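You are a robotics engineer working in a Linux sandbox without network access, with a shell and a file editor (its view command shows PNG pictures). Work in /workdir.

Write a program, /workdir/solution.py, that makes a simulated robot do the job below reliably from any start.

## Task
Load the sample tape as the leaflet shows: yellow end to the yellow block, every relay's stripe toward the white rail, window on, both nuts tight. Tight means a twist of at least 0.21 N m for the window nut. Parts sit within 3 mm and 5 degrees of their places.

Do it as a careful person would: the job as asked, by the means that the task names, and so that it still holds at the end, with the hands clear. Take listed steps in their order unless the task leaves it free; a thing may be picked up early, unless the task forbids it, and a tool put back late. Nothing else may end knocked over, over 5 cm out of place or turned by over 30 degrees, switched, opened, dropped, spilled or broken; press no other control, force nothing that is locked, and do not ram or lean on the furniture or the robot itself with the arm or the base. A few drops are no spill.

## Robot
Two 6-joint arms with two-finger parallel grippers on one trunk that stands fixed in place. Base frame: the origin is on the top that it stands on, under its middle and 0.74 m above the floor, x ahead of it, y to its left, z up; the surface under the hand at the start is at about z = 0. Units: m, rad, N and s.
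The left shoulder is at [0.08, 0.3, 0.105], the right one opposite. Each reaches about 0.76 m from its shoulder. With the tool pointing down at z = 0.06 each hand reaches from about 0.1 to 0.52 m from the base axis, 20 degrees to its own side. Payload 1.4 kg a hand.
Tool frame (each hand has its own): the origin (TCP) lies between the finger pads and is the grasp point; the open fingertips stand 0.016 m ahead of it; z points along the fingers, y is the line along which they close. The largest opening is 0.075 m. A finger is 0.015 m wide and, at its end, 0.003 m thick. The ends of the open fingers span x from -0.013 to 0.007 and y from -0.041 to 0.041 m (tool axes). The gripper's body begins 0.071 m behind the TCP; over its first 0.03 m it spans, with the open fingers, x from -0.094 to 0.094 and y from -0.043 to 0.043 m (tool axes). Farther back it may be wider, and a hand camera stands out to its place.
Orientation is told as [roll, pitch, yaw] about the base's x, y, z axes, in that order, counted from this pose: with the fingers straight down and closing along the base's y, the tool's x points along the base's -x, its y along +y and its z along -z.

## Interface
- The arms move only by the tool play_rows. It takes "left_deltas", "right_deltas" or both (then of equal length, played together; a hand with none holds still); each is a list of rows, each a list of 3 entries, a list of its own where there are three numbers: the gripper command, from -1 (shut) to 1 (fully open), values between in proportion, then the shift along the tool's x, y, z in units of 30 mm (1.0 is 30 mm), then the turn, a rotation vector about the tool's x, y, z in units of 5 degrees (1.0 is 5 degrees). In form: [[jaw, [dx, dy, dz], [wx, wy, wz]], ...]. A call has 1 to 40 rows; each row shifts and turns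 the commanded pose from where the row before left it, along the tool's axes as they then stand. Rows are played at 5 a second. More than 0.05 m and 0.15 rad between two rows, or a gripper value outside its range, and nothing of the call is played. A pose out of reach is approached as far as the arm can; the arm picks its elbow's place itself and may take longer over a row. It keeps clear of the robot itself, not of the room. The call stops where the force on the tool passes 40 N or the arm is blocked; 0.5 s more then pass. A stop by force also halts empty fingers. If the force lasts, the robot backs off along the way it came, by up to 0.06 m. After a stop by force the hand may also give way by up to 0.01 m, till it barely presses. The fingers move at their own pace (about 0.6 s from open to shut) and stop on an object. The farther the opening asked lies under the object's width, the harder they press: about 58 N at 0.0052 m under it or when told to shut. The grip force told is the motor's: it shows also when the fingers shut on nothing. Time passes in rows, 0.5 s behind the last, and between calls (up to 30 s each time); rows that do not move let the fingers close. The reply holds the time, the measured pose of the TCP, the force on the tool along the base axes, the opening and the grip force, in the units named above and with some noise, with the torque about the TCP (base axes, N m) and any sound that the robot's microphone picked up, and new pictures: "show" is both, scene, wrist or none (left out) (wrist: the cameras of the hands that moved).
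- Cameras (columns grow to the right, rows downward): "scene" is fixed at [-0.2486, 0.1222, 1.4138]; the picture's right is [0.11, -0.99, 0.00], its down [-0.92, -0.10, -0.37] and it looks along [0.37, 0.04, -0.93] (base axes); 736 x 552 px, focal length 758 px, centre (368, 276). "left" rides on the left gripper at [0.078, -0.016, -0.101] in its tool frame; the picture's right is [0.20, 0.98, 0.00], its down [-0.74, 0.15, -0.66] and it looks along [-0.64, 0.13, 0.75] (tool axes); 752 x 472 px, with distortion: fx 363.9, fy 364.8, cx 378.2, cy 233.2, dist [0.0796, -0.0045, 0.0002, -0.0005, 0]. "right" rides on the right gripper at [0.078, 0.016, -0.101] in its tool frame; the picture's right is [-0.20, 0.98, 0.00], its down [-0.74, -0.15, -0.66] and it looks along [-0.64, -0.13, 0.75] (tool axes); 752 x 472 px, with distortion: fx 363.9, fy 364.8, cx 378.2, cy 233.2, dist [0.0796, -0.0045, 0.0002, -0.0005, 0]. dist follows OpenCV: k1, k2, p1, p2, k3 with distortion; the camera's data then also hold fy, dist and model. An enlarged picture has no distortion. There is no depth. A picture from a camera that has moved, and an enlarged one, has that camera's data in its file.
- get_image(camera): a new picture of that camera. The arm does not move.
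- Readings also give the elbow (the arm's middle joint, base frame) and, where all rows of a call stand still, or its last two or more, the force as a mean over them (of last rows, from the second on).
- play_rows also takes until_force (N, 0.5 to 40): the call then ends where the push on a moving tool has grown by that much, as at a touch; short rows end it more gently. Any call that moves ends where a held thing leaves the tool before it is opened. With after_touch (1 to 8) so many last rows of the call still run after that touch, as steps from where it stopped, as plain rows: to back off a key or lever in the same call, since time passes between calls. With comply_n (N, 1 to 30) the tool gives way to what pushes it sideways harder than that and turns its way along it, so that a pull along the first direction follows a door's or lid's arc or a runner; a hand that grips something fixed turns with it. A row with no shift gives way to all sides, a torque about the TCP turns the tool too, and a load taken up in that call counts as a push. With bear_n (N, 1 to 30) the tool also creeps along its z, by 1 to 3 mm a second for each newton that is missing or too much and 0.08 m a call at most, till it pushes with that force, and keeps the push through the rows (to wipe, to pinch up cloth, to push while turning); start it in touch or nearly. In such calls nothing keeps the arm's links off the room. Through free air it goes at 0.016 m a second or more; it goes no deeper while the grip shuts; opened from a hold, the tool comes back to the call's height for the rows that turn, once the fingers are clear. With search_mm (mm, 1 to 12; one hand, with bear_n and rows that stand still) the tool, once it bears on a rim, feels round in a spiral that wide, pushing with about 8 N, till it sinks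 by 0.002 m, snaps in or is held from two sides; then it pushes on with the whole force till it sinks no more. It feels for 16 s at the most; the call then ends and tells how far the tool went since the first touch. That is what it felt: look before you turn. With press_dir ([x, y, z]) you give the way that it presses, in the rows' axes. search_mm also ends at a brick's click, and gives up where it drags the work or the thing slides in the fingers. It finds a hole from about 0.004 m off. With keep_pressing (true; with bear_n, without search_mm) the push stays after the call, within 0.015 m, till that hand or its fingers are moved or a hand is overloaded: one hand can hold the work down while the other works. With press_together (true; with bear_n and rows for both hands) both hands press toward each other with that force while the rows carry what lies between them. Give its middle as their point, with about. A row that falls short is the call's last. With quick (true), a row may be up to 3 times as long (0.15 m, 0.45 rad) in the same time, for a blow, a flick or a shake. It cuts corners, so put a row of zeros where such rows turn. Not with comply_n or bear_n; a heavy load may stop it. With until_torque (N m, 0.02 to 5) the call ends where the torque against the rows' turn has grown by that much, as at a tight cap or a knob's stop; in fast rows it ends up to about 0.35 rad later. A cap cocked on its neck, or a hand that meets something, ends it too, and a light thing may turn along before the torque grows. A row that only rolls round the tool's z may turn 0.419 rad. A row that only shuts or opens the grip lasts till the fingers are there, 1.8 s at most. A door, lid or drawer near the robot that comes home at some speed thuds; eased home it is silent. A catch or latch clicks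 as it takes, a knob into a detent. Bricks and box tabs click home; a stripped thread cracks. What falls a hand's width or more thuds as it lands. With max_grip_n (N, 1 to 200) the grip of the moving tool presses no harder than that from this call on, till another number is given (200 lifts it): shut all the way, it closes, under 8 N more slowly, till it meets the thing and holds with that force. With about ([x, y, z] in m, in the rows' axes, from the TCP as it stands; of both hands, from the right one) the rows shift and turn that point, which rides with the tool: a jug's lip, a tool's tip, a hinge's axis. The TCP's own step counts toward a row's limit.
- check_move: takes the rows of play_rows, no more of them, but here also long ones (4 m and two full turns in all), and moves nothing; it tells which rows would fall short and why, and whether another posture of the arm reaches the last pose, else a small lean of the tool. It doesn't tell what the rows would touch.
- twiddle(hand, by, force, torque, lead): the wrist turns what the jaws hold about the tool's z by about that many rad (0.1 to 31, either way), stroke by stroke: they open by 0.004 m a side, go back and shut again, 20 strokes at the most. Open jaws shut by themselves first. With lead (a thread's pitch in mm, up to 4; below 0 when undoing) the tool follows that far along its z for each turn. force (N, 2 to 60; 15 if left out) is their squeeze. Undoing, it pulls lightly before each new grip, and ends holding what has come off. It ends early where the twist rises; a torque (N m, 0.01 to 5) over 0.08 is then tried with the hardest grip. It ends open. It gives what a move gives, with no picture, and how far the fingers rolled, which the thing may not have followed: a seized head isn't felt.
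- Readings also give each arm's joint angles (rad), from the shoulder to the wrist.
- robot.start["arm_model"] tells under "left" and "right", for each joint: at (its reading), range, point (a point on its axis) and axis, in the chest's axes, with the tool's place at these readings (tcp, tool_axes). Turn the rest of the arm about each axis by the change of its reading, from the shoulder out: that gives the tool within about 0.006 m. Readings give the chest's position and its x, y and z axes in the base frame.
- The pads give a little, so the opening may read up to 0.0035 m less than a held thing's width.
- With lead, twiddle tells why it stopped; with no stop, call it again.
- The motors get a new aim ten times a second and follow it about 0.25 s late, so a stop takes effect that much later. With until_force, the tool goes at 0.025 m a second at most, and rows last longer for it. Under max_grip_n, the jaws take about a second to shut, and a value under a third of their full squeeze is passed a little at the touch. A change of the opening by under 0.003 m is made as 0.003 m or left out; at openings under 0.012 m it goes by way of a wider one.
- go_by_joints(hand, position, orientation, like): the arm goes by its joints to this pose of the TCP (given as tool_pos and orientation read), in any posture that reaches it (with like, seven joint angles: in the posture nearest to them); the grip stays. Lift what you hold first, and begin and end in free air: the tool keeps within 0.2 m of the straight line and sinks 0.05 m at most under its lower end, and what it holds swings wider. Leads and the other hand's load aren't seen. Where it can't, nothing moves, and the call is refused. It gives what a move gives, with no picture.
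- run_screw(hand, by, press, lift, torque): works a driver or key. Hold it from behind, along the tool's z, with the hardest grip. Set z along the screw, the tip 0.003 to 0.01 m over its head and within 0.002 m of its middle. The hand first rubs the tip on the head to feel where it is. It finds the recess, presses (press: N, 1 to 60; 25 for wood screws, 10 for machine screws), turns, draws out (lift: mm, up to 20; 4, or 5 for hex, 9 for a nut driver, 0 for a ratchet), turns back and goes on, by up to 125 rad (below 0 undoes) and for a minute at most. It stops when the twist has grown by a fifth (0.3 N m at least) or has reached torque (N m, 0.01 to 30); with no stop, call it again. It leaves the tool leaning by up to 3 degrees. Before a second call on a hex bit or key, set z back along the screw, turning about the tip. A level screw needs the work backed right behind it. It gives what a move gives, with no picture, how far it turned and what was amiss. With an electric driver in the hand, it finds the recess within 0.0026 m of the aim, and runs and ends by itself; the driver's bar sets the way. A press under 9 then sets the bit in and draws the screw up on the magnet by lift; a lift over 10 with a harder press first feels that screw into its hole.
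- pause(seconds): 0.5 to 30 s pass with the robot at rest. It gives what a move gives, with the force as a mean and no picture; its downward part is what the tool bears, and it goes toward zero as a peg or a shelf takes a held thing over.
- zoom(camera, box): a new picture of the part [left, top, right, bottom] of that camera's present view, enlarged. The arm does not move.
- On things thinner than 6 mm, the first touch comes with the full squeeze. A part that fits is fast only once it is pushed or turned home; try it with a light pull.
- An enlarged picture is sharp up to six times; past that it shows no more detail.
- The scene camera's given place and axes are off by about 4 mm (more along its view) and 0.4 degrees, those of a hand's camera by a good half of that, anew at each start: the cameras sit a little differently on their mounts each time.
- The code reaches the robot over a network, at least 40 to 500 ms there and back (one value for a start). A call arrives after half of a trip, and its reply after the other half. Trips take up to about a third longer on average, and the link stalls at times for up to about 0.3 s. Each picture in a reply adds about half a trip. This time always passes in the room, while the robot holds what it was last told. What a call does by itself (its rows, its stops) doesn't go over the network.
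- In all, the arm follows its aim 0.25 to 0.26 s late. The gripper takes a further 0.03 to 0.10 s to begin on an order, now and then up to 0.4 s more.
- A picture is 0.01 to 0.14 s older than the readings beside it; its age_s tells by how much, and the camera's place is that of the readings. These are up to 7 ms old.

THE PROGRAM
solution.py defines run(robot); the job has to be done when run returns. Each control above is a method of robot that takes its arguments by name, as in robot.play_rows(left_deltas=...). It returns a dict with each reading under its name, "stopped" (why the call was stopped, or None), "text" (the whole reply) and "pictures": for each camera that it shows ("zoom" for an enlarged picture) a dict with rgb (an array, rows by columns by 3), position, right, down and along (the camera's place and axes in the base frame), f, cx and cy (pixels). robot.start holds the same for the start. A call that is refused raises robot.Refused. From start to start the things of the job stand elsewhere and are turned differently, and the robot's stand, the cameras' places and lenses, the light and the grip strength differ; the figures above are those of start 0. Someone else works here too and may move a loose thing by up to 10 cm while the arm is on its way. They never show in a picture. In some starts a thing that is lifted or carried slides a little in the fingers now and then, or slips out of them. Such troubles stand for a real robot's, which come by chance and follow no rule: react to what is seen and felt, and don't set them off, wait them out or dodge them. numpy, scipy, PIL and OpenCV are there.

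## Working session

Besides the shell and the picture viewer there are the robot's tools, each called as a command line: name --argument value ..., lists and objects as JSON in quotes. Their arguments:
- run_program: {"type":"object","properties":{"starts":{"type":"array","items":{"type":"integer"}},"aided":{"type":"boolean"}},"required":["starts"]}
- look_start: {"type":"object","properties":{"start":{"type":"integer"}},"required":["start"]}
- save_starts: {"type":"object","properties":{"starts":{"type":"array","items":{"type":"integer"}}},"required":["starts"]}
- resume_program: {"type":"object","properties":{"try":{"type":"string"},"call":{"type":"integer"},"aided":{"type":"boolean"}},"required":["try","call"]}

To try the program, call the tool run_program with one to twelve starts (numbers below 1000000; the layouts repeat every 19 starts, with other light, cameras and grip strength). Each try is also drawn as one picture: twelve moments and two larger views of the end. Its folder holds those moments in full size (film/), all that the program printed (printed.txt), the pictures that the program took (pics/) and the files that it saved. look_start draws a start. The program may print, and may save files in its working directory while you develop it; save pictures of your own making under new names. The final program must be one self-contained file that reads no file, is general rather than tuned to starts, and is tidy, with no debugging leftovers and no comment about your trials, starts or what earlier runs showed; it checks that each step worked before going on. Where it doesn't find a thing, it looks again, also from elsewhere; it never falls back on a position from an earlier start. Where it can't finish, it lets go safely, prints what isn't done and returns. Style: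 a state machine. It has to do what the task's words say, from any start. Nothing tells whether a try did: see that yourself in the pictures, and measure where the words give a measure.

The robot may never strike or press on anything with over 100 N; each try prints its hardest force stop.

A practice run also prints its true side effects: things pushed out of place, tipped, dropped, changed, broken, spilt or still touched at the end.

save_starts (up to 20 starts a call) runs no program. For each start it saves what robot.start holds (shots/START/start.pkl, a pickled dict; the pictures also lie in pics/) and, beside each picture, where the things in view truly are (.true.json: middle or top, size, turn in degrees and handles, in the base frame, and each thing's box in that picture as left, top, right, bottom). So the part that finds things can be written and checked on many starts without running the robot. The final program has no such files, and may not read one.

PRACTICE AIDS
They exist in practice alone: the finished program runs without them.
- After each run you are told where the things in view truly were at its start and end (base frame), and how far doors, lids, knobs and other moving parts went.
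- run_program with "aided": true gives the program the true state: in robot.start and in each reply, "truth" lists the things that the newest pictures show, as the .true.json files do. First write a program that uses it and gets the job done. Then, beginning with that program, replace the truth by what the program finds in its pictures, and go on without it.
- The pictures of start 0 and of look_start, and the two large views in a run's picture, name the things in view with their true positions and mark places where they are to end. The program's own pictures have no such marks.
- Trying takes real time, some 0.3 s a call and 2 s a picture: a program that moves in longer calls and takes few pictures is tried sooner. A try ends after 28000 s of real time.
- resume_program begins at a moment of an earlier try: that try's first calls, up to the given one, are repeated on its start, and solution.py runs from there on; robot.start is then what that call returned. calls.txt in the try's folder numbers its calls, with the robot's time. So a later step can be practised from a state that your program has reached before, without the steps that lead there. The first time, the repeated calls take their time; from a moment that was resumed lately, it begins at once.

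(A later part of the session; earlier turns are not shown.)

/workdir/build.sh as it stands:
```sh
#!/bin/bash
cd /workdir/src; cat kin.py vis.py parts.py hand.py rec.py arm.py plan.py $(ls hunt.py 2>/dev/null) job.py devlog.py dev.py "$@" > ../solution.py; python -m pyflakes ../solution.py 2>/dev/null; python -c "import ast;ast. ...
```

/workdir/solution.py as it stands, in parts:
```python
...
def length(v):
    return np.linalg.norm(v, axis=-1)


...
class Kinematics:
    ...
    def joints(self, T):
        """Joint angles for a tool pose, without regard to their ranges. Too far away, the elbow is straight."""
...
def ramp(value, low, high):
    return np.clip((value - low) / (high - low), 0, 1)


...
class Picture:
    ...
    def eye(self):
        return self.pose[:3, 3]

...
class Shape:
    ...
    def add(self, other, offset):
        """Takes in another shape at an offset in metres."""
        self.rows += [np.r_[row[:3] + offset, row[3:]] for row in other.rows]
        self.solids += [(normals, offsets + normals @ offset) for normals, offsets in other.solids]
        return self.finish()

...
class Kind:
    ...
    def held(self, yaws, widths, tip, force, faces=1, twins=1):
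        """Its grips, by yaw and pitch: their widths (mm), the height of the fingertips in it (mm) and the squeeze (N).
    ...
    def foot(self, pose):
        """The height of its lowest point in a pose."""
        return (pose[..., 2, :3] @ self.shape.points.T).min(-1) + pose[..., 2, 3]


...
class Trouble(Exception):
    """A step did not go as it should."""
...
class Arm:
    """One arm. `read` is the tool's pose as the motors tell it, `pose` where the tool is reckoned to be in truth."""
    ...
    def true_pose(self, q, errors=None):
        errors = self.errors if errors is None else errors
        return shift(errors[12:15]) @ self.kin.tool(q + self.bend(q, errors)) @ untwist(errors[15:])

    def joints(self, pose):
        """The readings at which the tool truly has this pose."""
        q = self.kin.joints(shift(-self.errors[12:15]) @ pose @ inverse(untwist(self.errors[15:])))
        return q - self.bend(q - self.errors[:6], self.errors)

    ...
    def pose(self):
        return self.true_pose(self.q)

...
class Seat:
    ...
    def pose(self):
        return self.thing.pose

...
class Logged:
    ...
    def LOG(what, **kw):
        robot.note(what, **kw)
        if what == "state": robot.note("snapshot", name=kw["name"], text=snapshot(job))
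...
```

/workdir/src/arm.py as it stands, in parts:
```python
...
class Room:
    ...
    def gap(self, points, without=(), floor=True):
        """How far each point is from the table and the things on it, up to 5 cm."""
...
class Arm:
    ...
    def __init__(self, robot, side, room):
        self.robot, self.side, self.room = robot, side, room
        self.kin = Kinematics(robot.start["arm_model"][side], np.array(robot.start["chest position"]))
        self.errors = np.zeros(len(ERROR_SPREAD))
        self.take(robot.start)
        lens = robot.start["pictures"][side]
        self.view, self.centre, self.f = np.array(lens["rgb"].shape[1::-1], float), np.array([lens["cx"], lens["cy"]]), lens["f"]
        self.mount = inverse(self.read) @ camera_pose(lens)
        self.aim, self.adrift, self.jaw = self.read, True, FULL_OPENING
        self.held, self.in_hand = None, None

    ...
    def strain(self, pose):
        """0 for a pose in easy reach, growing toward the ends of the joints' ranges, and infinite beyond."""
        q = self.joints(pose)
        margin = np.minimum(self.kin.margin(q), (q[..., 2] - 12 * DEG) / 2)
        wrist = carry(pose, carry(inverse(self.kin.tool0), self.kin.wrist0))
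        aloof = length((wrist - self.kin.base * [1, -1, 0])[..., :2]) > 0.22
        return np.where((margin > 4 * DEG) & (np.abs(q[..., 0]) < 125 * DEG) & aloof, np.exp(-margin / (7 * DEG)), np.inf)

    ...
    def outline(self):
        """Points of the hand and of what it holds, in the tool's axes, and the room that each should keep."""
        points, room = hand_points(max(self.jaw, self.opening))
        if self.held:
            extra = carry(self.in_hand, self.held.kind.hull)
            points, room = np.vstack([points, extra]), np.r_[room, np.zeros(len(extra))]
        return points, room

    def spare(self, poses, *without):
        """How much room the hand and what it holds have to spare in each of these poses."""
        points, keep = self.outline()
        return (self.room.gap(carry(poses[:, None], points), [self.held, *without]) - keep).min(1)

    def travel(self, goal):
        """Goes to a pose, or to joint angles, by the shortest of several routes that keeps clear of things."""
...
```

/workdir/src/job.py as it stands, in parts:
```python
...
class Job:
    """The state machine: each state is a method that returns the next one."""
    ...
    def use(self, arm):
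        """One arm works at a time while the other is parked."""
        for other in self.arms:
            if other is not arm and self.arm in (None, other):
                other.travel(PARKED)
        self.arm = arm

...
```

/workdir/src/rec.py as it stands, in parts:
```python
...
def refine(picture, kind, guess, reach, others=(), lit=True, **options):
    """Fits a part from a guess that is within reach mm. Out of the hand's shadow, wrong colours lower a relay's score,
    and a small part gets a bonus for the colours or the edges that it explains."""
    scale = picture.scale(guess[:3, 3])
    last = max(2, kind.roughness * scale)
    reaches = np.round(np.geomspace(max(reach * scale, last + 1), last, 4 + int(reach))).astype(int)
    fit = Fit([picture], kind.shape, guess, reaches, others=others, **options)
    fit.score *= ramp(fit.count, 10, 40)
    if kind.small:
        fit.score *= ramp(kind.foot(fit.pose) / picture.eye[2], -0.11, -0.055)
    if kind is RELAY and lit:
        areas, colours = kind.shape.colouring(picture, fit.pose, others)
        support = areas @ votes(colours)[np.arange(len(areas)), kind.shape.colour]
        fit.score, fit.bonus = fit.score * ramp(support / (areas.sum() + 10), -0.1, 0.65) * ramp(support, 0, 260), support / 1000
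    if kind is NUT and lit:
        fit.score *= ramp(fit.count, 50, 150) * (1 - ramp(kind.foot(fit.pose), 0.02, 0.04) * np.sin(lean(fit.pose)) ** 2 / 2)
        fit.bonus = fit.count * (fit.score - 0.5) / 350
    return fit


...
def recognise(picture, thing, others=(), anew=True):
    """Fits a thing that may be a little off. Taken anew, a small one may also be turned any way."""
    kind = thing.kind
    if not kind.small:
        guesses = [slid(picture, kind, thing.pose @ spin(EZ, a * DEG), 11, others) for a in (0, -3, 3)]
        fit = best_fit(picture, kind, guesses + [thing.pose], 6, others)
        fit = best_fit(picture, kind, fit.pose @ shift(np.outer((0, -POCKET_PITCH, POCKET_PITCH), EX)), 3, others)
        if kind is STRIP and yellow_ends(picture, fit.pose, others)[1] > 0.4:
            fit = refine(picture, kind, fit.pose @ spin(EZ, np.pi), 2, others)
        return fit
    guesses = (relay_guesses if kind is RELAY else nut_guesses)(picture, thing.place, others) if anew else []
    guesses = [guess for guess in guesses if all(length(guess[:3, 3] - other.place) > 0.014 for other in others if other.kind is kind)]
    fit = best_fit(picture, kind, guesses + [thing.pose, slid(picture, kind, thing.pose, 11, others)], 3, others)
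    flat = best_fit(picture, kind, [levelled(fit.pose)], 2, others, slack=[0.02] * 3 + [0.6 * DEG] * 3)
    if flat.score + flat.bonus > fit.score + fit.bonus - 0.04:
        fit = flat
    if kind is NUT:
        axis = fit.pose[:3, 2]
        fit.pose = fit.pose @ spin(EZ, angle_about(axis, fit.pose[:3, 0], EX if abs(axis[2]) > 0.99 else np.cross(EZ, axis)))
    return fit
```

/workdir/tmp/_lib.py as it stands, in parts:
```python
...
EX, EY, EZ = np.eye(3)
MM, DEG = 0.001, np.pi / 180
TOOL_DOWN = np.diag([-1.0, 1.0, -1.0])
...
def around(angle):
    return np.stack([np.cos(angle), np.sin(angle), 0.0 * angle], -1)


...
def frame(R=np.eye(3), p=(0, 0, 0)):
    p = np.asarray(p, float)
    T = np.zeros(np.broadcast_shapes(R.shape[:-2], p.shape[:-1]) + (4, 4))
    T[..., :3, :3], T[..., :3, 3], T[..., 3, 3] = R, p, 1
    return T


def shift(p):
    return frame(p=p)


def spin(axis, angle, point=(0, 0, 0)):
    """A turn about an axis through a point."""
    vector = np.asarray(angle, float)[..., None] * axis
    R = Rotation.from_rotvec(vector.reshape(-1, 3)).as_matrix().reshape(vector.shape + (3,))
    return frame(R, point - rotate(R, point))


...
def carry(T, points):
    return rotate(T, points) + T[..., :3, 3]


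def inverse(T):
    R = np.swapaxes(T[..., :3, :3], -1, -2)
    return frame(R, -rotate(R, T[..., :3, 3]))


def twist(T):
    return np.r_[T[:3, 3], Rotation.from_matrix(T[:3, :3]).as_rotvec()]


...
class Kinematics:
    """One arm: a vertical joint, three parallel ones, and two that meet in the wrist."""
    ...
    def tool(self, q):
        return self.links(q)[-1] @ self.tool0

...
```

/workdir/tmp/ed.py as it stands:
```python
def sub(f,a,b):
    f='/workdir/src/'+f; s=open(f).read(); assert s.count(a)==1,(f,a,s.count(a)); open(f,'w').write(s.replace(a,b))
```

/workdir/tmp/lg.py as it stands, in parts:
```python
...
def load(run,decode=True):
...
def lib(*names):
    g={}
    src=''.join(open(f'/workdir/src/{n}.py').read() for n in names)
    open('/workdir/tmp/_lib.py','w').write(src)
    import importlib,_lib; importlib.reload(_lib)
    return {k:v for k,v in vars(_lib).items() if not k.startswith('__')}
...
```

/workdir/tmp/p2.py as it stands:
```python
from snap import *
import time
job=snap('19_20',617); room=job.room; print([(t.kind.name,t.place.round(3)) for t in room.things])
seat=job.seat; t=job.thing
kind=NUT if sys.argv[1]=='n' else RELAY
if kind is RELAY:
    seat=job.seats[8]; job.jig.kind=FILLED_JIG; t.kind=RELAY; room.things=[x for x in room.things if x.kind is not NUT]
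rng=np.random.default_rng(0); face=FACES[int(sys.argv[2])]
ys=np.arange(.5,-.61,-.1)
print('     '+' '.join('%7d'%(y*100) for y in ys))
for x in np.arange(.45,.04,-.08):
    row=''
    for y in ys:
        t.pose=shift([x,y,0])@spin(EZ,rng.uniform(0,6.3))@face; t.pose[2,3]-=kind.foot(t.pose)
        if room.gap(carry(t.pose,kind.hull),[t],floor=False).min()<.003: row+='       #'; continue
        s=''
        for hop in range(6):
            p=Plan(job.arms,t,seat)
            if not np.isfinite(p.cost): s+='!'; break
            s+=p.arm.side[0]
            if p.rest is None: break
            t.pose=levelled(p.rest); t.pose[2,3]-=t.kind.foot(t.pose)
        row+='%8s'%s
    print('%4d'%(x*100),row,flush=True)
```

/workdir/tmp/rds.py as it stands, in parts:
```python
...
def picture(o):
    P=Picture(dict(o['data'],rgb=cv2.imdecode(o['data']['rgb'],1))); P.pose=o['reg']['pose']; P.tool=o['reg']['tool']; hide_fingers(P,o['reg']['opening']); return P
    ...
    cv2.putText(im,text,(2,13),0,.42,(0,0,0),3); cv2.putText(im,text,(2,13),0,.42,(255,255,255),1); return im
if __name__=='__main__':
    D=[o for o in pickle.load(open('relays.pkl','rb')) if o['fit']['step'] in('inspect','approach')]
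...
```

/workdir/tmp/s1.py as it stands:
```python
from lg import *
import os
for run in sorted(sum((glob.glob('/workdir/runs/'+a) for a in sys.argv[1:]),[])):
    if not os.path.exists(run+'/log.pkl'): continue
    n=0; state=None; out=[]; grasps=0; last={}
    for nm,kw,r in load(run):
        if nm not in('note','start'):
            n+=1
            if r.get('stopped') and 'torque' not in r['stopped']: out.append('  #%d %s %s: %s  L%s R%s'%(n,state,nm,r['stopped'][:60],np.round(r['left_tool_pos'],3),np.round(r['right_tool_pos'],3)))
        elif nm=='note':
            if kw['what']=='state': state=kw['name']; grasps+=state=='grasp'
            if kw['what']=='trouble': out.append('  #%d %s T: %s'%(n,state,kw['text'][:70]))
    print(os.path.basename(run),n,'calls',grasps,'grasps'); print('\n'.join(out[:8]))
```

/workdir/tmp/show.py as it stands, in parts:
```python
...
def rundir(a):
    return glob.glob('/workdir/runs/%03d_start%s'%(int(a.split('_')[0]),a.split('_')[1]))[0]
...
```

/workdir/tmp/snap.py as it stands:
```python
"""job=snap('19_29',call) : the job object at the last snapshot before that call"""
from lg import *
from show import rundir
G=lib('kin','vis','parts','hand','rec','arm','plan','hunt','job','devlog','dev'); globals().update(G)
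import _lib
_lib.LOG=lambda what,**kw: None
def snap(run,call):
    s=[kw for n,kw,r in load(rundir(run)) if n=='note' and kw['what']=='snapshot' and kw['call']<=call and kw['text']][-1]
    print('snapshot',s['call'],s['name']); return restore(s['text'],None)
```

```bash
cd /workdir/tmp; python - <<'E'
from ed import sub
sub('rec.py','''    guesses = [guess for guess in guesses if all(length(guess[:3, 3] - other.place) > 0.014 for other in others if other.kind is kind)]
''','')
sub('rec.py','''        fit.score *= ramp(kind.foot(fit.pose) / picture.eye[2], -0.11, -0.055)
''','''        taken = any(length(fit.pose[:3, 3] - other.place) < 0.012 for other in others if other.kind is kind)
        fit.score *= ramp(kind.foot(fit.pose) / picture.eye[2], -0.11, -0.055) * (not taken)
''')
sub('rec.py','''ramp(support, 0, 260), support / 1000
''','''ramp(support, 0, 260), support / 1000 * (not taken)
''')
E
cat > ../src/x4.py <<'E'

# development only: lets parts fall on the way, to practise the recovery
_play, _dropped, _state = Arm.play, set(), {}
def _play2(self, aims, **options):
    if "rng" not in _state: _state["rng"] = np.random.default_rng(int(abs(self.robot.start["left_tool_pos"][0]) * 1e6))
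    rng = _state["rng"]
    if self.held and len(aims) > 3 and id(self.held) not in _dropped and self.pose[2, 3] > 0.03 and self.true_pose(self.kin.joints(aims[-1]))[2, 3] > 0.065:
        _dropped.add(id(self.held))
        if rng.random() < {"relay": 0.4, "nut": 0.9, "strip": 0.5, "window": 0.5}[self.held.kind.name]:
            k = int(len(aims) * rng.uniform(0.3, 1.0)) + 1
            _play(self, aims[:k], **options)
            self.jaw = self.opening + 0.01; _play(self, [self.aim]); self.jaw = 0.0; _play(self, [self.aim])
            LOG("DROP", kind=self.held.kind.name, pose=self.pose)
            raise Trouble("test drop of the %s" % self.held.kind.name)
    return _play(self, aims, **options)
Arm.play = _play2
E
cd ..; ./build.sh x4.py; python -m pyflakes solution.py 2>/dev/null | head; python -c "import solution"; sed -n 1,40p tmp/r5.py; cat tmp/p2_r5.txt
```

```text
from rds import *
D=pickle.load(open('relays2.pkl','rb')); rng=np.random.default_rng(0)
ims=[]; last=None; ok=[]; conf=[]
for k,o in enumerate(D):
    if k in (137,138,139,211,212,213): continue
    P=picture(o); oth=others(o)
    if o['fit']['step']=='inspect': label=last=o['fit']['pose'] if k!=216 else o['fit']['pose']@spin(EZ,np.pi)
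    else:
        c=best_fit(P,RELAY,[slid(P,RELAY,last,11,oth),last],3,oth); label=c.pose; conf.append(c.score)
    th=Thing(RELAY,frame(Rotation.random(random_state=k).as_matrix(),label[:3,3]+rng.normal(0,.005,3)*[1,1,.6]))
    f=recognise(P,th,oth); d,a=apart(f.pose,label)
    if a>10*DEG or d>.006 or f.score<.6: ims.append(crop(P,f.pose,RELAY,oth,'%d %.2f %.2f a%.0f d%.0f'%(k,f.score,f.bonus,a/DEG,d/MM),size=170))
    else: ok.append(f.score)
print(len(ok),np.percentile(ok,[0,5,50,100]),np.sort(conf)[:8].round(2)); sheet(ims,'a',10)
snapshot 617 search
[('robot', array([ 0.,  0.,  0.])), ('jig', array([ 0.3,  0.1,  0. ])), ('leaflet', array([ 0.5,  0.1, -0. ])), ('relay', array([ 0.3,  0. ,  0. ])), ('relay', array([ 0.3,  0.1,  0. ])), ('relay', array([ 0.3,  0.1,  0. ])), ('relay', array([ 0.3,  0.1,  0. ])), ('relay', array([ 0.3,  0.1,  0. ])), ('relay', array([ 0.3,  0.2,  0. ])), ('relay', array([ 0.3,  0.2,  0. ])), ('nut', array([ 0.3,  0.2,  0.1])), ('nut', array([ 0.3, -0.2,  0. ])), ('relay', array([ 0.3,  0. ,  0. ]))]
          50      40      30      20      10       0      -9     -19     -29     -39     -49     -59
  45      lrr     lrr     lrr     lrr     lrl     rll     lrr     rll     rll     rll     rll     rll
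  37      lrr     lrr     lrr     lrl     lrr     rll     rll     rll     rll     rll     rll     rll
  28      lrr     lrl     lrr       #       #       #     lrr     rll     rll     rll     rll     rll
```

```bash
cd /workdir; pkill -f p2.py
```

```text
(no output)
```

run_program --starts '[40,42,43,44,46,47]'

```text
start 40: the program ran to its end; ended at 2083 s after 1002 calls; force stops 0; side effects: none; picture: runs/020_start40/film.png
truly, at the start (base frame, m): tape jig middle [0.29, 0.13, 0.029], turned -90.0 degrees; carrier strip middle [0.173, 0.416, 0.011], turned -81.0 degrees; relay middle [0.205, 0.115, 0.009], turned 68.0 degrees; relay middle [0.553, -0.238, 0.009], turned -26.0 degrees; relay middle [0.192, -0.248, 0.008], turned 40.0 degrees; relay middle [0.285, -0.279, 0.017], turned -6.0 degrees; relay middle [0.21, -0.018, 0.008], turned 85.0 degrees; relay middle [0.355, -0.147, 0.017], turned -96.0 degrees; relay middle [0.355, -0.213, 0.017], turned -168.0 degrees; relay middle [0.407, -0.305, 0.017], turned -134.0 degrees; jig window middle [0.389, 0.445, 0.021], turned -87.0 degrees; window nut middle [0.14, -0.135, 0.009], turned -60.0 degrees; window nut middle [0.297, -0.156, 0.017], turned -46.0 degrees; relay kit board middle [0.345, -0.18, 0.004], turned -90.0 degrees; window kit board middle [0.324, 0.465, 0.004], turned -77.0 degrees; leaflet middle [0.596, 0.118, 0.133], turned -90.0 degrees
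truly, at the end (base frame, m): tape jig middle [0.29, 0.13, 0.029], turned -90.0 degrees; carrier strip middle [0.29, 0.13, 0.027], turned -90.0 degrees; relay middle [0.29, 0.214, 0.027], turned -90.0 degrees; relay middle [0.29, 0.118, 0.027], turned -90.0 degrees; relay middle [0.29, 0.189, 0.027], turned -90.0 degrees; relay middle [0.29, 0.166, 0.027], turned -90.0 degrees; relay middle [0.29, 0.141, 0.027], turned -90.0 degrees; jig window middle [0.389, 0.445, 0.021], turned -87.0 degrees; window nut middle [0.14, -0.135, 0.009], turned -60.0 degrees; window nut middle [0.297, -0.156, 0.017], turned -46.0 degrees; window kit board middle [0.324, 0.465, 0.004], turned -77.0 degrees; relay kit board middle [0.345, -0.18, 0.004], turned -90.0 degrees; anti-static t-shirt middle [0.602, 0.573, 0.044], its own corners (two of the hem, then the upper outer ends) [[0.508, 0.564, 0.004], [0.613, 0.592, 0.002], [0.521, 0.443, 0.012], [0.532, 0.632, 0.001]], the middle of its top edge [0.712, 0.54, 0.005], 12% lying open; leaflet middle [0.596, 0.118, 0.133], turned -90.0 degrees
truly, parts that move: heat sealer arm turns from 0 (shut) to 22 (open) degrees: -0 at the start, -0 to -0 on the way, -0 at the end
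Trying again after this: test drop of the relay
Trying again after this: test drop of the relay
Trying again after this: test drop of the relay
Trying again after this: no hand can take the relay
Not done: relay 8, the window, the nut at the yellow block, the nut at the black block.

start 42: the program ran to its end; ended at 2369 s after 1257 calls; force stops 0; side effects: none; picture: runs/020_start42/film.png
truly, at the start (base frame, m): tape jig middle [0.29, 0.23, 0.029], turned -90.0 degrees; carrier strip middle [0.172, 0.461, 0.019], turned 164.0 degrees; relay middle [0.077, 0.05, 0.009], turned -128.0 degrees; relay middle [0.229, -0.106, 0.017], turned -108.0 degrees; relay middle [0.246, -0.043, 0.017], turned -180.0 degrees; relay middle [0.285, -0.179, 0.017], turned -6.0 degrees; relay middle [0.404, 0.331, 0.009], turned -21.0 degrees; relay middle [0.355, -0.047, 0.017], turned -96.0 degrees; relay middle [0.355, -0.113, 0.017], turned -168.0 degrees; relay middle [0.386, -0.208, 0.017], turned 59.0 degrees; jig window middle [0.399, 0.575, 0.021], turned -105.0 degrees; window nut middle [0.406, -0.087, 0.017], turned -147.0 degrees; window nut middle [0.59, -0.088, 0.009], turned 102.0 degrees; leaflet middle [0.601, 0.22, 0.133], turned -94.0 degrees; relay kit board middle [0.345, -0.08, 0.004], turned -90.0 degrees; window kit board middle [0.308, 0.559, 0.004], turned -96.0 degrees
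truly, at the end (base frame, m): tape jig middle [0.29, 0.23, 0.029], turned -90.0 degrees; carrier strip middle [0.29, 0.226, 0.027], turned -90.0 degrees; relay middle [0.291, 0.262, 0.027], turned -90.0 degrees; relay middle [0.29, 0.214, 0.028], turned -89.0 degrees; relay middle [0.291, 0.286, 0.027], turned -90.0 degrees; relay middle [0.29, 0.142, 0.028], turned -91.0 degrees; relay middle [0.29, 0.31, 0.027], turned -90.0 degrees; relay middle [0.29, 0.237, 0.028], turned -90.0 degrees; relay middle [0.29, 0.19, 0.028], turned -90.0 degrees; relay middle [0.29, 0.166, 0.028], turned -90.0 degrees; jig window middle [0.29, 0.23, 0.051], turned -90.0 degrees; window nut middle [0.29, 0.352, 0.052], turned -144.0 degrees; window nut middle [0.616, -0.061, 0.009], turned -21.0 degrees; window kit board middle [0.308, 0.559, 0.004], turned -96.0 degrees; leaflet middle [0.601, 0.22, 0.133], turned -94.0 degrees; relay kit board middle [0.345, -0.08, 0.004], turned -90.0 degrees
Trying again after this: test drop of the relay
Trying again after this: test drop of the relay
Trying again after this: test drop of the relay
Trying again after this: test drop of the relay
Trying again after this: the relay is not between the fingers
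Trying again after this: the relay is not between the fingers
Trying again after this: the relay is not between the fingers
Trying again after this: the relay is not between the fingers
Trying again after this: the nut is not between the fingers
Trying again after this: the nut is not between the fingers
Trying again after this: the nut is not between the fingers
Trying again after this: the nut is not between the fingers
Trying again after this: the nut is not between the fingers
Trying again after this: test drop of the nut
Trying again after this: the nut is not between the fingers
Trying again after this: no hand can take the nut
Trying again after this: no hand can take the nut
Not done: the nut at the black block.

start 43: the program ran to its end; ended at 1386 s after 866 calls; force stops 0; side effects: none; picture: runs/020_start43/film.png
truly, at the start (base frame, m): tape jig middle [0.28, 0.239, 0.029], turned -91.0 degrees; carrier strip middle [0.281, 0.516, 0.019], turned -107.0 degrees; relay middle [0.25, 0.059, 0.017], turned -93.0 degrees; relay middle [0.175, -0.208, 0.013], turned 73.0 degrees; relay middle [0.493, -0.209, 0.009], turned -26.0 degrees; relay middle [0.259, -0.178, 0.017], turned -9.0 degrees; relay middle [0.379, 0.18, 0.009], turned -95.0 degrees; relay middle [0.337, -0.05, 0.017], turned -99.0 degrees; relay middle [0.333, -0.116, 0.017], turned -171.0 degrees; relay middle [0.467, -0.034, 0.014], turned -54.0 degrees; jig window middle [0.424, 0.59, 0.021], turned -105.0 degrees; window nut middle [0.407, -0.236, 0.013], turned 159.0 degrees; window nut middle [0.335, -0.171, 0.017], turned -43.0 degrees; leaflet middle [0.604, 0.244, 0.133], turned -90.0 degrees; relay kit board middle [0.325, -0.083, 0.004], turned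 -93.0 degrees; window kit board middle [0.346, 0.542, 0.004], turned -91.0 degrees
truly, at the end (base frame, m): tape jig middle [0.28, 0.239, 0.029], turned -91.0 degrees; carrier strip middle [0.28, 0.239, 0.027], turned -91.0 degrees; relay middle [0.281, 0.299, 0.027], turned -90.0 degrees; relay middle [0.279, 0.179, 0.027], turned -90.0 degrees; relay middle [0.279, 0.155, 0.027], turned -89.0 degrees; relay middle [0.28, 0.203, 0.027], turned -91.0 degrees; relay middle [0.282, 0.323, 0.027], turned -91.0 degrees; relay middle [0.281, 0.275, 0.027], turned -91.0 degrees; relay middle [0.279, 0.227, 0.027], turned -91.0 degrees; relay middle [0.28, 0.251, 0.027], turned -91.0 degrees; jig window middle [0.28, 0.24, 0.05], turned -90.0 degrees; window nut middle [0.278, 0.117, 0.051], turned 168.0 degrees; window nut middle [0.281, 0.361, 0.051], turned 123.0 degrees; window kit board middle [0.346, 0.542, 0.004], turned -91.0 degrees; leaflet middle [0.604, 0.244, 0.133], turned -90.0 degrees; relay kit board middle [0.325, -0.083, 0.004], turned -93.0 degrees
Trying again after this: test drop of the relay
Trying again after this: test drop of the window
Trying again after this: test drop of the nut
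The tape is loaded, the window is on and both nuts are tight.

start 44: the program ran to its end; ended at 2443 s after 1142 calls; force stops 0; side effects: none; picture: runs/020_start44/film.png
truly, at the start (base frame, m): tape jig middle [0.296, 0.093, 0.029], turned -89.0 degrees; carrier strip middle [0.33, 0.499, 0.019], turned -53.0 degrees; relay middle [0.381, 0.154, 0.009], turned -24.0 degrees; relay middle [0.453, -0.247, 0.017], turned -3.0 degrees; relay middle [0.501, -0.272, 0.009], turned -60.0 degrees; relay middle [0.271, -0.328, 0.017], turned -7.0 degrees; relay middle [0.222, 0.112, 0.009], turned 9.0 degrees; relay middle [0.344, -0.197, 0.017], turned -97.0 degrees; relay middle [0.342, -0.263, 0.017], turned -169.0 degrees; jig window middle [0.2, 0.41, 0.019], turned -88.0 degrees; window nut middle [0.441, -0.344, 0.017], turned 40.0 degrees; window nut middle [0.176, -0.207, 0.009], turned -101.0 degrees; relay kit board middle [0.333, -0.23, 0.004], turned -91.0 degrees; window kit board middle [0.335, 0.414, 0.004], turned -86.0 degrees; leaflet middle [0.615, 0.078, 0.133], turned -90.0 degrees; anti-static t-shirt middle [0.602, 0.523, 0.044], its own corners (two of the hem, then the upper outer ends) [[0.508, 0.514, 0.004], [0.613, 0.542, 0.002], [0.521, 0.393, 0.012], [0.532, 0.582, 0.001]], the middle of its top edge [0.712, 0.49, 0.005], 12% lying open
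truly, at the end (base frame, m): tape jig middle [0.296, 0.093, 0.029], turned -89.0 degrees; carrier strip middle [0.296, 0.093, 0.027], turned -89.0 degrees; relay middle [0.295, 0.153, 0.027], turned -90.0 degrees; relay middle [0.296, 0.082, 0.027], turned -90.0 degrees; relay middle [0.296, 0.057, 0.027], turned -90.0 degrees; relay middle [0.297, 0.033, 0.027], turned -89.0 degrees; relay middle [0.295, 0.177, 0.027], turned -90.0 degrees; relay middle [0.296, 0.129, 0.027], turned -89.0 degrees; relay middle [0.296, 0.105, 0.027], turned -89.0 degrees; relay middle [0.297, 0.01, 0.027], turned -90.0 degrees; jig window middle [0.296, 0.093, 0.05], turned 90.0 degrees; window nut middle [0.294, 0.215, 0.051], turned 60.0 degrees; window nut middle [0.36, 0.147, 0.009], turned -141.0 degrees; window kit board middle [0.336, 0.414, 0.004], turned -86.0 degrees; relay kit board middle [0.333, -0.23, 0.004], turned -91.0 degrees; anti-static t-shirt middle [0.602, 0.523, 0.044], its own corners (two of the hem, then the upper outer ends) [[0.508, 0.514, 0.004], [0.613, 0.542, 0.002], [0.521, 0.393, 0.012], [0.532, 0.582, 0.001]], the middle of its top edge [0.712, 0.49, 0.005], 12% lying open
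truly, parts that move: heat sealer arm turns from 0 (shut) to 22 (open) degrees: -0 at the start, -0 to -0 on the way, -0 at the end
Trying again after this: test drop of the strip
Trying again after this: left arm: out of reach
Trying again after this: test drop of the relay
Trying again after this: test drop of the window
Trying again after this: test drop of the nut
Trying again after this: no hand can take the nut
Trying again after this: test drop of the nut
Trying again after this: no hand can take the nut
Trying again after this: test drop of the nut
Trying again after this: no hand can take the nut
Trying again after this: no hand can take the nut
Trying again after this: no hand can take the nut
Trying again after this: no hand can take the nut
Trying again after this: no hand can take the nut
Trying again after this: no hand can take the nut
Trying again after this: no hand can take the nut
Trying again after this: no hand can take the nut
Trying again after this: no hand can take the nut
Trying again after this: no hand can take the nut
Trying again after this: no hand can take the nut
Trying again after this: no hand can take the nut
Trying again after this: no hand can take the nut
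Trying again after this: no hand can take the nut
Trying again after this: no hand can take the nut
Trying again after this: no hand can take the nut
Trying again after this: no hand can take the nut
Trying again after this: no hand can take the nut
Not done: the nut at the black block.

start 46: the program ran to its end; ended at 1561 s after 828 calls; force stops 0; side effects: none; picture: runs/020_start46/film.png
truly, at the start (base frame, m): tape jig middle [0.259, 0.224, 0.029], turned -94.0 degrees; carrier strip middle [0.19, 0.57, 0.019], turned -19.0 degrees; relay middle [0.26, 0.048, 0.017], turned 131.0 degrees; relay middle [0.077, -0.166, 0.009], turned 58.0 degrees; relay middle [0.285, -0.179, 0.017], turned -6.0 degrees; relay middle [0.454, 0.24, 0.009], turned 43.0 degrees; relay middle [0.355, -0.047, 0.017], turned -96.0 degrees; relay middle [0.355, -0.113, 0.017], turned -168.0 degrees; relay middle [0.472, 0.053, 0.017], turned 67.0 degrees; jig window middle [0.394, 0.562, 0.021], turned -102.0 degrees; window nut middle [0.517, -0.137, 0.009], turned -30.0 degrees; window nut middle [0.174, -0.043, 0.009], turned -118.0 degrees; leaflet middle [0.6, 0.23, 0.133], turned -90.0 degrees; relay kit board middle [0.345, -0.08, 0.004], turned -90.0 degrees; window kit board middle [0.315, 0.543, 0.004], turned -90.0 degrees; anti-static t-shirt middle [0.602, 0.673, 0.044], its own corners (two of the hem, then the upper outer ends) [[0.508, 0.664, 0.004], [0.613, 0.692, 0.002], [0.521, 0.543, 0.012], [0.532, 0.732, 0.001]], the middle of its top edge [0.712, 0.64, 0.005], 12% lying open
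truly, at the end (base frame, m): tape jig middle [0.259, 0.224, 0.029], turned -94.0 degrees; carrier strip middle [0.259, 0.224, 0.027], turned -94.0 degrees; relay middle [0.265, 0.308, 0.027], turned -94.0 degrees; relay middle [0.254, 0.164, 0.027], turned -94.0 degrees; relay middle [0.077, -0.166, 0.009], turned 58.0 degrees; relay middle [0.256, 0.188, 0.027], turned -93.0 degrees; relay middle [0.263, 0.284, 0.027], turned -94.0 degrees; relay middle [0.259, 0.236, 0.027], turned -95.0 degrees; relay middle [0.258, 0.212, 0.027], turned -95.0 degrees; relay middle [0.261, 0.26, 0.027], turned -94.0 degrees; jig window middle [0.394, 0.562, 0.021], turned -102.0 degrees; window nut middle [0.517, -0.137, 0.009], turned -30.0 degrees; window nut middle [0.174, -0.043, 0.009], turned -118.0 degrees; window kit board middle [0.315, 0.543, 0.004], turned -90.0 degrees; leaflet middle [0.6, 0.23, 0.133], turned -90.0 degrees; relay kit board middle [0.345, -0.08, 0.004], turned -90.0 degrees
Trying again after this: test drop of the strip
Trying again after this: test drop of the relay
Trying again after this: test drop of the relay
Trying again after this: test drop of the relay
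Trying again after this: right arm: out of reach
Trying again after this: right arm: out of reach
Trying again after this: test drop of the relay
Trying again after this: right arm: out of reach
Trying again after this: right arm: out of reach
Trying again after this: right arm: out of reach
Trying again after this: right arm: out of reach
Trying again after this: right arm: out of reach
Trying again after this: right arm: out of reach
Trying again after this: right arm: out of reach
Trying again after this: right arm: out of reach
Trying again after this: right arm: out of reach
Trying again after this: right arm: out of reach
Trying again after this: right arm: out of reach
Trying again after this: right arm: out of reach
Trying again after this: right arm: out of reach
Trying again after this: right arm: out of reach
Trying again after this: right arm: out of reach
Trying again after this: right arm: out of reach
Trying again after this: right arm: out of reach
Trying again after this: right arm: out of reach
Not done: relay 8, the window, the nut at the yellow block, the nut at the black block.

start 47: the program ran to its end; ended at 2031 s after 983 calls; force stops 0; side effects: none; picture: runs/020_start47/film.png
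truly, at the start (base frame, m): tape jig middle [0.219, 0.177, 0.029], turned -96.0 degrees; carrier strip middle [0.189, 0.5, 0.019], turned -111.0 degrees; relay middle [0.317, 0.184, 0.009], turned 25.0 degrees; relay middle [0.383, -0.255, 0.017], turned 92.0 degrees; relay middle [0.447, -0.049, 0.008], turned 41.0 degrees; relay middle [0.235, -0.229, 0.017], turned -6.0 degrees; relay middle [0.262, 0.005, 0.017], turned -72.0 degrees; relay middle [0.305, -0.097, 0.017], turned -96.0 degrees; relay middle [0.305, -0.163, 0.017], turned -168.0 degrees; relay middle [0.48, -0.105, 0.009], turned -66.0 degrees; jig window middle [0.343, 0.496, 0.021], turned -91.0 degrees; window nut middle [0.283, -0.217, 0.017], turned -101.0 degrees; window nut middle [0.349, -0.299, 0.009], turned 166.0 degrees; leaflet middle [0.55, 0.18, 0.133], turned -90.0 degrees; relay kit board middle [0.295, -0.13, 0.004], turned -90.0 degrees; window kit board middle [0.303, 0.496, 0.004], turned -91.0 degrees
truly, at the end (base frame, m): tape jig middle [0.219, 0.177, 0.029], turned -96.0 degrees; carrier strip middle [0.219, 0.176, 0.027], turned -96.0 degrees; relay middle [0.338, 0.088, 0.009], turned -46.0 degrees; relay middle [0.213, 0.117, 0.027], turned -95.0 degrees; relay middle [0.222, 0.212, 0.027], turned -95.0 degrees; relay middle [0.215, 0.141, 0.027], turned -96.0 degrees; relay middle [0.227, 0.26, 0.027], turned -96.0 degrees; relay middle [0.224, 0.237, 0.027], turned -96.0 degrees; relay middle [0.219, 0.188, 0.027], turned -96.0 degrees; relay middle [0.218, 0.164, 0.027], turned -96.0 degrees; jig window middle [0.343, 0.496, 0.021], turned -91.0 degrees; window nut middle [0.349, -0.299, 0.009], turned 166.0 degrees; window kit board middle [0.303, 0.496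, 0.004], turned -91.0 degrees; relay kit board middle [0.295, -0.13, 0.004], turned -90.0 degrees; leaflet middle [0.555, 0.187, 0.133], turned -89.0 degrees; anti-static t-shirt middle [0.552, 0.623, 0.044], its own corners (two of the hem, then the upper outer ends) [[0.458, 0.614, 0.004], [0.563, 0.642, 0.002], [0.471, 0.493, 0.012], [0.482, 0.682, 0.001]], the middle of its top edge [0.662, 0.59, 0.005], 12% lying open
Trying again after this: test drop of the strip
Trying again after this: test drop of the relay
Trying again after this: test drop of the relay
Trying again after this: test drop of the relay
Trying again after this: this grip does not reach the place of relay 6
Trying again after this: no hand can take the relay
Not done: relay 8, the window, the nut at the yellow block, the nut at the black block.
```

```bash
cd /workdir/tmp; python s1.py '020_start46' | cut -c1-200; python - <<'E'
from show import *
n=0; k=0
for nm,kw,r in load(rundir('20_46')):
    if nm not in('note','start'):
        n+=1
        if 'short by' in r.get('text',''):
            k+=1
            if k in(1,3,4,5,6,9,14): print(n,nm,len(list(kw.values())[0]),' | '.join(l for l in r['text'].split('\n') if not l.startswith(('left_','chest','time','truth','right_co','right_wr','right_op','right_gr')))[:600])
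    elif nm=='note' and kw['what']=='state' and n>560 and n<640: print(kw['name'],end=' ')
E
```

```text
020_start46 828 calls 16 grasps
  #90 grasp T: test drop of the strip
  #145 grasp T: test drop of the relay
  #280 grasp T: test drop of the relay
  #335 grasp T: test drop of the relay
  #432 approach T: right arm: out of reach
  #438 approach T: right arm: out of reach
  #455 bring T: test drop of the relay
  #517 approach T: right arm: out of reach
432 play_rows 35 right_tool_pos: [0.0888, -0.1807, 0.0766] | right_orientation: [0.035, 0.028, 2.536] | right_joint angles: [1.621, -0.452, 0.0, 2.37, 1.267, 1.573, -0.913] | right_elbow: [0.065, -0.3951, 0.3421] | right hand out of reach, approached as far as the arm can: row 34 (row 34: the arm would meet the robot's body; short by 0.01 m and 0.017 rad) | right joints allow a turn about the tool's z of: [0.524, -0.873]
517 play_rows 36 right_tool_pos: [0.0901, -0.1824, 0.0759] | right_orientation: [0.042, 0.026, 2.543] | right_joint angles: [1.611, -0.457, 0.0, 2.375, 1.271, 1.567, -0.932] | right_elbow: [0.064, -0.396, 0.3419] | right hand out of reach, approached as far as the arm can: row 35 (row 35: the arm would meet the robot's body; short by 0.008 m and 0.0 rad) | right joints allow a turn about the tool's z of: [0.524, -0.873]
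523 play_rows 33 right_tool_pos: [0.1044, -0.1793, 0.0759] | right_orientation: [-0.059, 0.281, -0.618] | right_joint angles: [0.565, -0.433, 0.0, 2.438, 1.302, 1.335, 1.155] | right_elbow: [-0.0171, -0.349, 0.3449] | right hand out of reach, approached as far as the arm can: row 32 (row 32: the arm would meet the robot's body; short by 0.009 m and 0.017 rad) | right joints allow a turn about the tool's z of: [0.349, -1.571]
529 play_rows 30 right_tool_pos: [0.0807, -0.1678, 0.0796] | right_orientation: [-0.002, 0.29, 2.539] | right_joint angles: [1.854, -0.218, 0.0, 2.286, 1.299, 1.752, -0.665] | right_elbow: [0.07, -0.3359, 0.363] | right hand out of reach, approached as far as the arm can: row 29 (row 29: the arm would meet the robot's body; short by 0.011 m and 0.017 rad) | right joints allow a turn about the tool's z of: [2.967, -1.222]
535 play_rows 12 right_tool_pos: [0.0941, -0.1634, 0.077] | right_orientation: [0.016, -0.079, 2.991] | right_joint angles: [1.543, -0.504, 0.0, 2.379, 1.272, 1.491, -1.45] | right_elbow: [0.057, -0.4079, 0.336] | right hand out of reach, approached as far as the arm can: row 8 (row 8: the arm would meet the robot's body; short by 0.007 m and 0.122 rad) | right joints allow a turn about the tool's z of: [4.014, -0.524]
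take_stock choose inspect approach recover choose inspect approach recover choose inspect approach 604 play_rows 32 right_tool_pos: [0.1024, -0.1792, 0.0751] | right_orientation: [-0.063, 0.281, -0.614] | right_joint angles: [0.578, -0.435, 0.0, 2.442, 1.302, 1.335, 1.164] | right_elbow: [-0.017, -0.3499, 0.3441] | right hand out of reach, approached as far as the arm can: row 31 (row 31: the arm would meet the robot's body; short by 0.007 m and 0.017 rad) | right joints allow a turn about the tool's z of: [0.349, -1.571]
recover choose inspect approach recover survey 685 play_rows 32 right_tool_pos: [0.1037, -0.1801, 0.0762] | right_orientation: [-0.069, 0.279, -0.621] | right_joint angles: [0.569, -0.428, 0.0, 2.435, 1.309, 1.34, 1.161] | right_elbow: [-0.016, -0.3481, 0.345] | right hand out of reach, approached as far as the arm can: row 31 (row 31: the arm would meet the robot's body; short by 0.007 m and 0.017 rad) | right joints allow a turn about the tool's z of: [0.349, -1.571]
```

```bash
cd /workdir; cat > src/x5.py <<'E'

def run(robot):
    global LOG
    LOG = lambda what, **kw: None
    job = Job(robot); arm = job.arms[1]; job.use(arm)
    rng = np.random.default_rng(0); out = []
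    arm.jaw = 0.045
    for j1 in (-60, 0, 50, 90):
        q0 = DEG * np.array([j1, 5, 75, 80, 90, 0]); arm.travel(q0); q0 = arm.kin.joints(arm.aim)
        n = 0
        while n < 350:
            p = arm.kin.base + rng.uniform(0.06, 0.2 if rng.random() < .6 else 0.55) * around(q0[0] + rng.uniform(-.7, .7)) + rng.uniform(0.015, 0.13) * EZ
            T = shift(p) @ spin(around(rng.uniform(0, 6.3)), rng.uniform(0, 50 * DEG)) @ spin(EZ, rng.uniform(0, 6.3)) @ frame(TOOL_DOWN)
            s = arm.spare(T[None])[0]
            if np.isinf(arm.strain(T)) or not -0.02 < s < 0.05 or arm.room.gap(carry(T, arm.outline()[0]), floor=False).min() > 0.045 and rng.random() < .9: continue
            q = np.linspace(q0, arm.kin.joints(T), 41); A = arm.kin.tool(q); A[0] = arm.aim
            rows = [[0.2, (t[:3] / 0.03).tolist(), (t[3:] / (5 * DEG)).tolist()] for t in (twist(inverse(a) @ b) for a, b in zip(A, A[1:]))]
            n += 1
            try: out.append((q, robot.check_move(right_deltas=rows)["text"]))
            except robot.Refused as e: out.append((q, "REFUSED " + str(e)))
    _pickle.dump((out, dict(robot.start, pictures=None)), open("probe.pkl", "wb"))
E
./build.sh x5.py; cd tmp; python show.py 20_42 | grep -v "step off\|stroke\|found" | sed -n '/ choose/,$p' | head -42 | cut -c1-170
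```

```text
78 155s  choose
78 155s  inspect
80 189s  STRIP (167 459 9 y164 t1) score=0.87 inspect
80 189s  approach
80 189s plan left choice=(0, 1, 0) cost=0.15 rest=None
82 191s  STRIP (168 459 9 y164 t1) score=0.83 approach
82 191s  grasp
87 196s closed opening=42.8 width=44.0 off[0.2 0.3 -0.2|0.2 0.1 0.0]
89 198s  STRIP (167 458 40 y164 t1) score=0.80 held off[0.3 0.1 -0.6|-0.4 0.0 -0.1]
89 198s  bring
91 204s  STRIP (237 232 70 y-90 t0) score=0.79 held off[0.1 0.1 -0.4|-0.3 0.6 -0.2]
92 204s  JIG (286 229 -1 y-90 t0) score=0.60 wide
92 204s  insert
98 209s  STRIP (287 229 41 y-90 t0) score=0.79 held off[0.1 0.2 -0.3|-0.3 0.5 -0.2]
98 209s  JIG (286 229 -1 y-90 t0) score=0.52 site off[-0.1 0.1 0.0|-0.0 -0.0 -0.1]
98 209s miss off[-0.3 0.2 25.8|0.2 0.3 0.1]
102 212s rub radius=0.00
103 216s rub radius=0.01
104 219s rub radius=0.01
106 223s  STRIP (288 230 34 y-91 t1) score=0.78 held off[0.1 0.2 -0.3|-0.3 0.1 -0.1]
106 223s  JIG (287 231 1 y-90 t0) score=0.59 site off[-1.9 0.4 1.2|0.1 0.6 -0.3]
106 223s miss off[0.7 1.6 17.3|0.3 0.2 -0.3]
112 227s  STRIP (287 230 42 y-90 t1) score=0.78 held off[0.1 0.2 -0.3|-0.2 0.0 -0.1]
112 227s  JIG (286 229 -1 y-90 t0) score=0.57 site off[-0.3 0.2 -0.0|0.0 -0.0 -0.0]
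112 227s miss off[-0.9 0.1 26.9|0.4 0.8 -0.4]
118 231s  STRIP (287 229 29 y-90 t0) score=0.78 held off[0.1 0.2 -0.3|-0.2 0.1 -0.1]
118 231s  JIG (286 230 -0 y-90 t0) score=0.66 site off[-1.1 -0.2 0.6|-0.1 0.2 0.2]
118 231s miss off[0.6 0.3 13.0|0.6 -0.0 -0.3]
121 234s miss off[0.4 0.0 0.9|0.3 -0.0 0.1]
123 236s  check
125 238s  JIG (286 229 0 y-90 t0) score=0.72 wide
126 238s  STRIP (286 229 15 y-90 t1) score=0.82 check off[0.1 0.0 -1.1|-0.2 -0.1 0.2] right_way=True
126 238s  choose
126 238s  inspect
128 240s  RELAY (400 331 9 y-21 t1) score=0.80 inspect
128 240s  approach
128 240s plan left choice=(0, 1, 0) cost=0.32 rest=None
130 242s  RELAY (400 330 9 y-22 t1) score=0.78 approach
130 242s  grasp
135 247s closed opening=15.1 width=15.0 off[-0.7 -0.5 -0.8|-0.3 0.2 -0.1]
137 248s  RELAY (396 329 37 y-22 t1) score=0.81 held off[-0.1 -0.2 -1.0|-0.1 -0.3 0.4]
137 248s  bringTraceback (most recent call last):
  File "/workdir/tmp/show.py", line 40, in <module>
    else: show(rundir(sys.argv[1]),*map(int,sys.argv[2:]))
          ~~~~^^^^^^^^^^^^^^^^^^^^^^^^^^^^^^^^^^^^^^^^^^^^
  File "/workdir/tmp/show.py", line 21, in show
    print(kw['call'],'%.0fs'%kw['time'],kw['what'] if kw['what'] not in('fit','state') else '',' '.join(fmt(k,v) for k,v in kw.items() if k not in('what','call','time','others')))
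    ~~~~~^^^^^^^^^^^^^^^^^^^^^^^^^^^^^^^^^^^^^^^^^^^^^^^^^^^^^^^^^^^^^^^^^^^^^^^^^^^^^^^^^^^^^^^^^^^^^^^^^^^^^^^^^^^^^^^^^^^^^^^^^^^^^^^^^^^^^^^^^^^^^^^^^^^^^^^^^^^^^^^^^^^^^^^^^^
BrokenPipeError: [Errno 32] Broken pipe
```

run_program --starts '[46]'

```text
start 46: the program ran to its end; ended at 338 s after 1407 calls; force stops 0; side effects: none; picture: runs/021_start46/film.png
truly, at the start (base frame, m): tape jig middle [0.259, 0.224, 0.029], turned -94.0 degrees; carrier strip middle [0.19, 0.57, 0.019], turned -19.0 degrees; relay middle [0.26, 0.048, 0.017], turned 131.0 degrees; relay middle [0.077, -0.166, 0.009], turned 58.0 degrees; relay middle [0.285, -0.179, 0.017], turned -6.0 degrees; relay middle [0.454, 0.24, 0.009], turned 43.0 degrees; relay middle [0.355, -0.047, 0.017], turned -96.0 degrees; relay middle [0.355, -0.113, 0.017], turned -168.0 degrees; relay middle [0.472, 0.053, 0.017], turned 67.0 degrees; jig window middle [0.394, 0.562, 0.021], turned -102.0 degrees; window nut middle [0.517, -0.137, 0.009], turned -30.0 degrees; window nut middle [0.174, -0.043, 0.009], turned -118.0 degrees; leaflet middle [0.6, 0.23, 0.133], turned -90.0 degrees; relay kit board middle [0.345, -0.08, 0.004], turned -90.0 degrees; window kit board middle [0.315, 0.543, 0.004], turned -90.0 degrees; anti-static t-shirt middle [0.602, 0.673, 0.044], its own corners (two of the hem, then the upper outer ends) [[0.508, 0.664, 0.004], [0.613, 0.692, 0.002], [0.521, 0.543, 0.012], [0.532, 0.732, 0.001]], the middle of its top edge [0.712, 0.64, 0.005], 12% lying open
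truly, at the end (base frame, m): tape jig middle [0.259, 0.224, 0.029], turned -94.0 degrees; carrier strip middle [0.19, 0.57, 0.019], turned -19.0 degrees; relay middle [0.26, 0.048, 0.017], turned 131.0 degrees; relay middle [0.288, -0.274, 0.009], turned -113.0 degrees; relay middle [0.285, -0.179, 0.017], turned -6.0 degrees; relay middle [0.454, 0.24, 0.009], turned 43.0 degrees; relay middle [0.355, -0.047, 0.017], turned -96.0 degrees; relay middle [0.355, -0.113, 0.017], turned -168.0 degrees; relay middle [0.472, 0.053, 0.017], turned 67.0 degrees; jig window middle [0.394, 0.562, 0.021], turned -102.0 degrees; window nut middle [0.517, -0.137, 0.009], turned -30.0 degrees; window kit board middle [0.315, 0.543, 0.004], turned -90.0 degrees; relay kit board middle [0.345, -0.08, 0.004], turned -90.0 degrees; leaflet middle [0.6, 0.23, 0.133], turned -90.0 degrees
```

```bash
cd /workdir/tmp; cat > c1.py <<'E'
from lg import *
import re,collections
G=lib('kin','vis','parts','hand','rec','arm'); globals().update(G)
out,st=pickle.load(open('/workdir/runs/021_start46/probe.pkl','rb'))
kin=Kinematics(st['arm_model']['right'],np.array(st['chest position']))
if __name__=='__main__':
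    print(np.degrees(kin.low).round(),np.degrees(kin.high).round(),kin.points.round(3),kin.wrist0,kin.tool0.round(3))
    c=collections.Counter(re.sub(r'[-\d.]+','#',t)[:150] for q,t in out)
    for k,v in c.most_common(12): print(v,k)
    print([t for q,t in out if 'body' in t][:3])
E
python c1.py
```

```text
[-148.  -88.    2.  -88.    2. -118.] [173. 118. 175.  88. 178. 118.] [[ 0.06  -0.3    0.064]
 [ 0.08  -0.3    0.105]
 [ 0.196 -0.299  0.342]
 [ 0.447 -0.297  0.366]
 [ 0.484 -0.296  0.291]
 [ 0.444 -0.296  0.256]] [ 0.44502597 -0.29661987  0.29173463] [[-1.     0.006 -0.026  0.397]
 [ 0.006  1.     0.007 -0.295]
 [ 0.026  0.007 -1.     0.127]
 [ 0.     0.     0.     1.   ]]
1185 every row is in reach
27 right hand would fall short: row #, # (row #: the arm would meet the robot's body; short by # m and # rad; no clear posture reaches the last pose from
24 right hand would fall short: row # (row #: the arm would meet the robot's body; short by # m and # rad; no clear posture reaches the last pose from he
15 right hand would fall short: row #, #, # (row #: the arm would meet the robot's body; short by # m and # rad; no clear posture reaches the last pose f
14 right hand would fall short: row #, #, #, # (row #: the arm would meet the robot's body; short by # m and # rad; no clear posture reaches the last pos
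12 right hand would fall short: row #, #, #, #, #, #, #, #, #, #, #, #, #, #, #, #, #, #, #, #, #, #, #, #, #, #, #, #, # (row #: the arm would meet the 
11 right hand would fall short: row #, #, #, #, #, #, #, #, #, #, #, #, #, #, #, #, #, #, #, #, #, #, #, #, #, #, #, # (row #: the arm would meet the rob
10 right hand would fall short: row #, #, #, #, #, #, #, #, #, #, #, #, #, #, #, #, #, #, #, #, #, #, #, #, #, #, #, #, #, # (row #: the arm would meet t
10 right hand would fall short: row #, #, #, #, #, #, #, #, #, #, #, #, #, #, #, #, #, #, #, #, #, #, #, #, #, # (row #: the arm would meet the robot's b
8 right hand would fall short: row #, #, #, #, #, #, #, #, #, #, #, #, #, #, #, #, #, #, #, #, #, #, #, #, #, #, # (row #: the arm would meet the robot'
8 right hand would fall short: row #, #, #, #, #, #, #, #, #, #, #, #, #, #, #, #, #, #, #, #, #, #, #, #, # (row #: the arm would meet the robot's body
7 right hand would fall short: row #, #, #, #, #, # (row #: the arm would meet the robot's body; short by # m and # rad; no clear posture reaches the la
["right hand would fall short: row 40 (row 40: the arm would meet the robot's body; short by 0.003 m and 0.017 rad; no clear posture reaches the last pose from here; it does with the tool turned by [0.209, 0.035, -0.157] rad about the base axes)", "right hand would fall short: row 37, 38, 39, 40 (row 37: the arm would meet the robot's body; short by 0.003 m and 0.017 rad; no clear posture reaches the last pose from here)", "right hand would fall short: row 39, 40 (row 39: the arm would meet the robot's body; short by 0.004 m and 0.017 rad; no clear posture reaches the last pose from here)"]
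```

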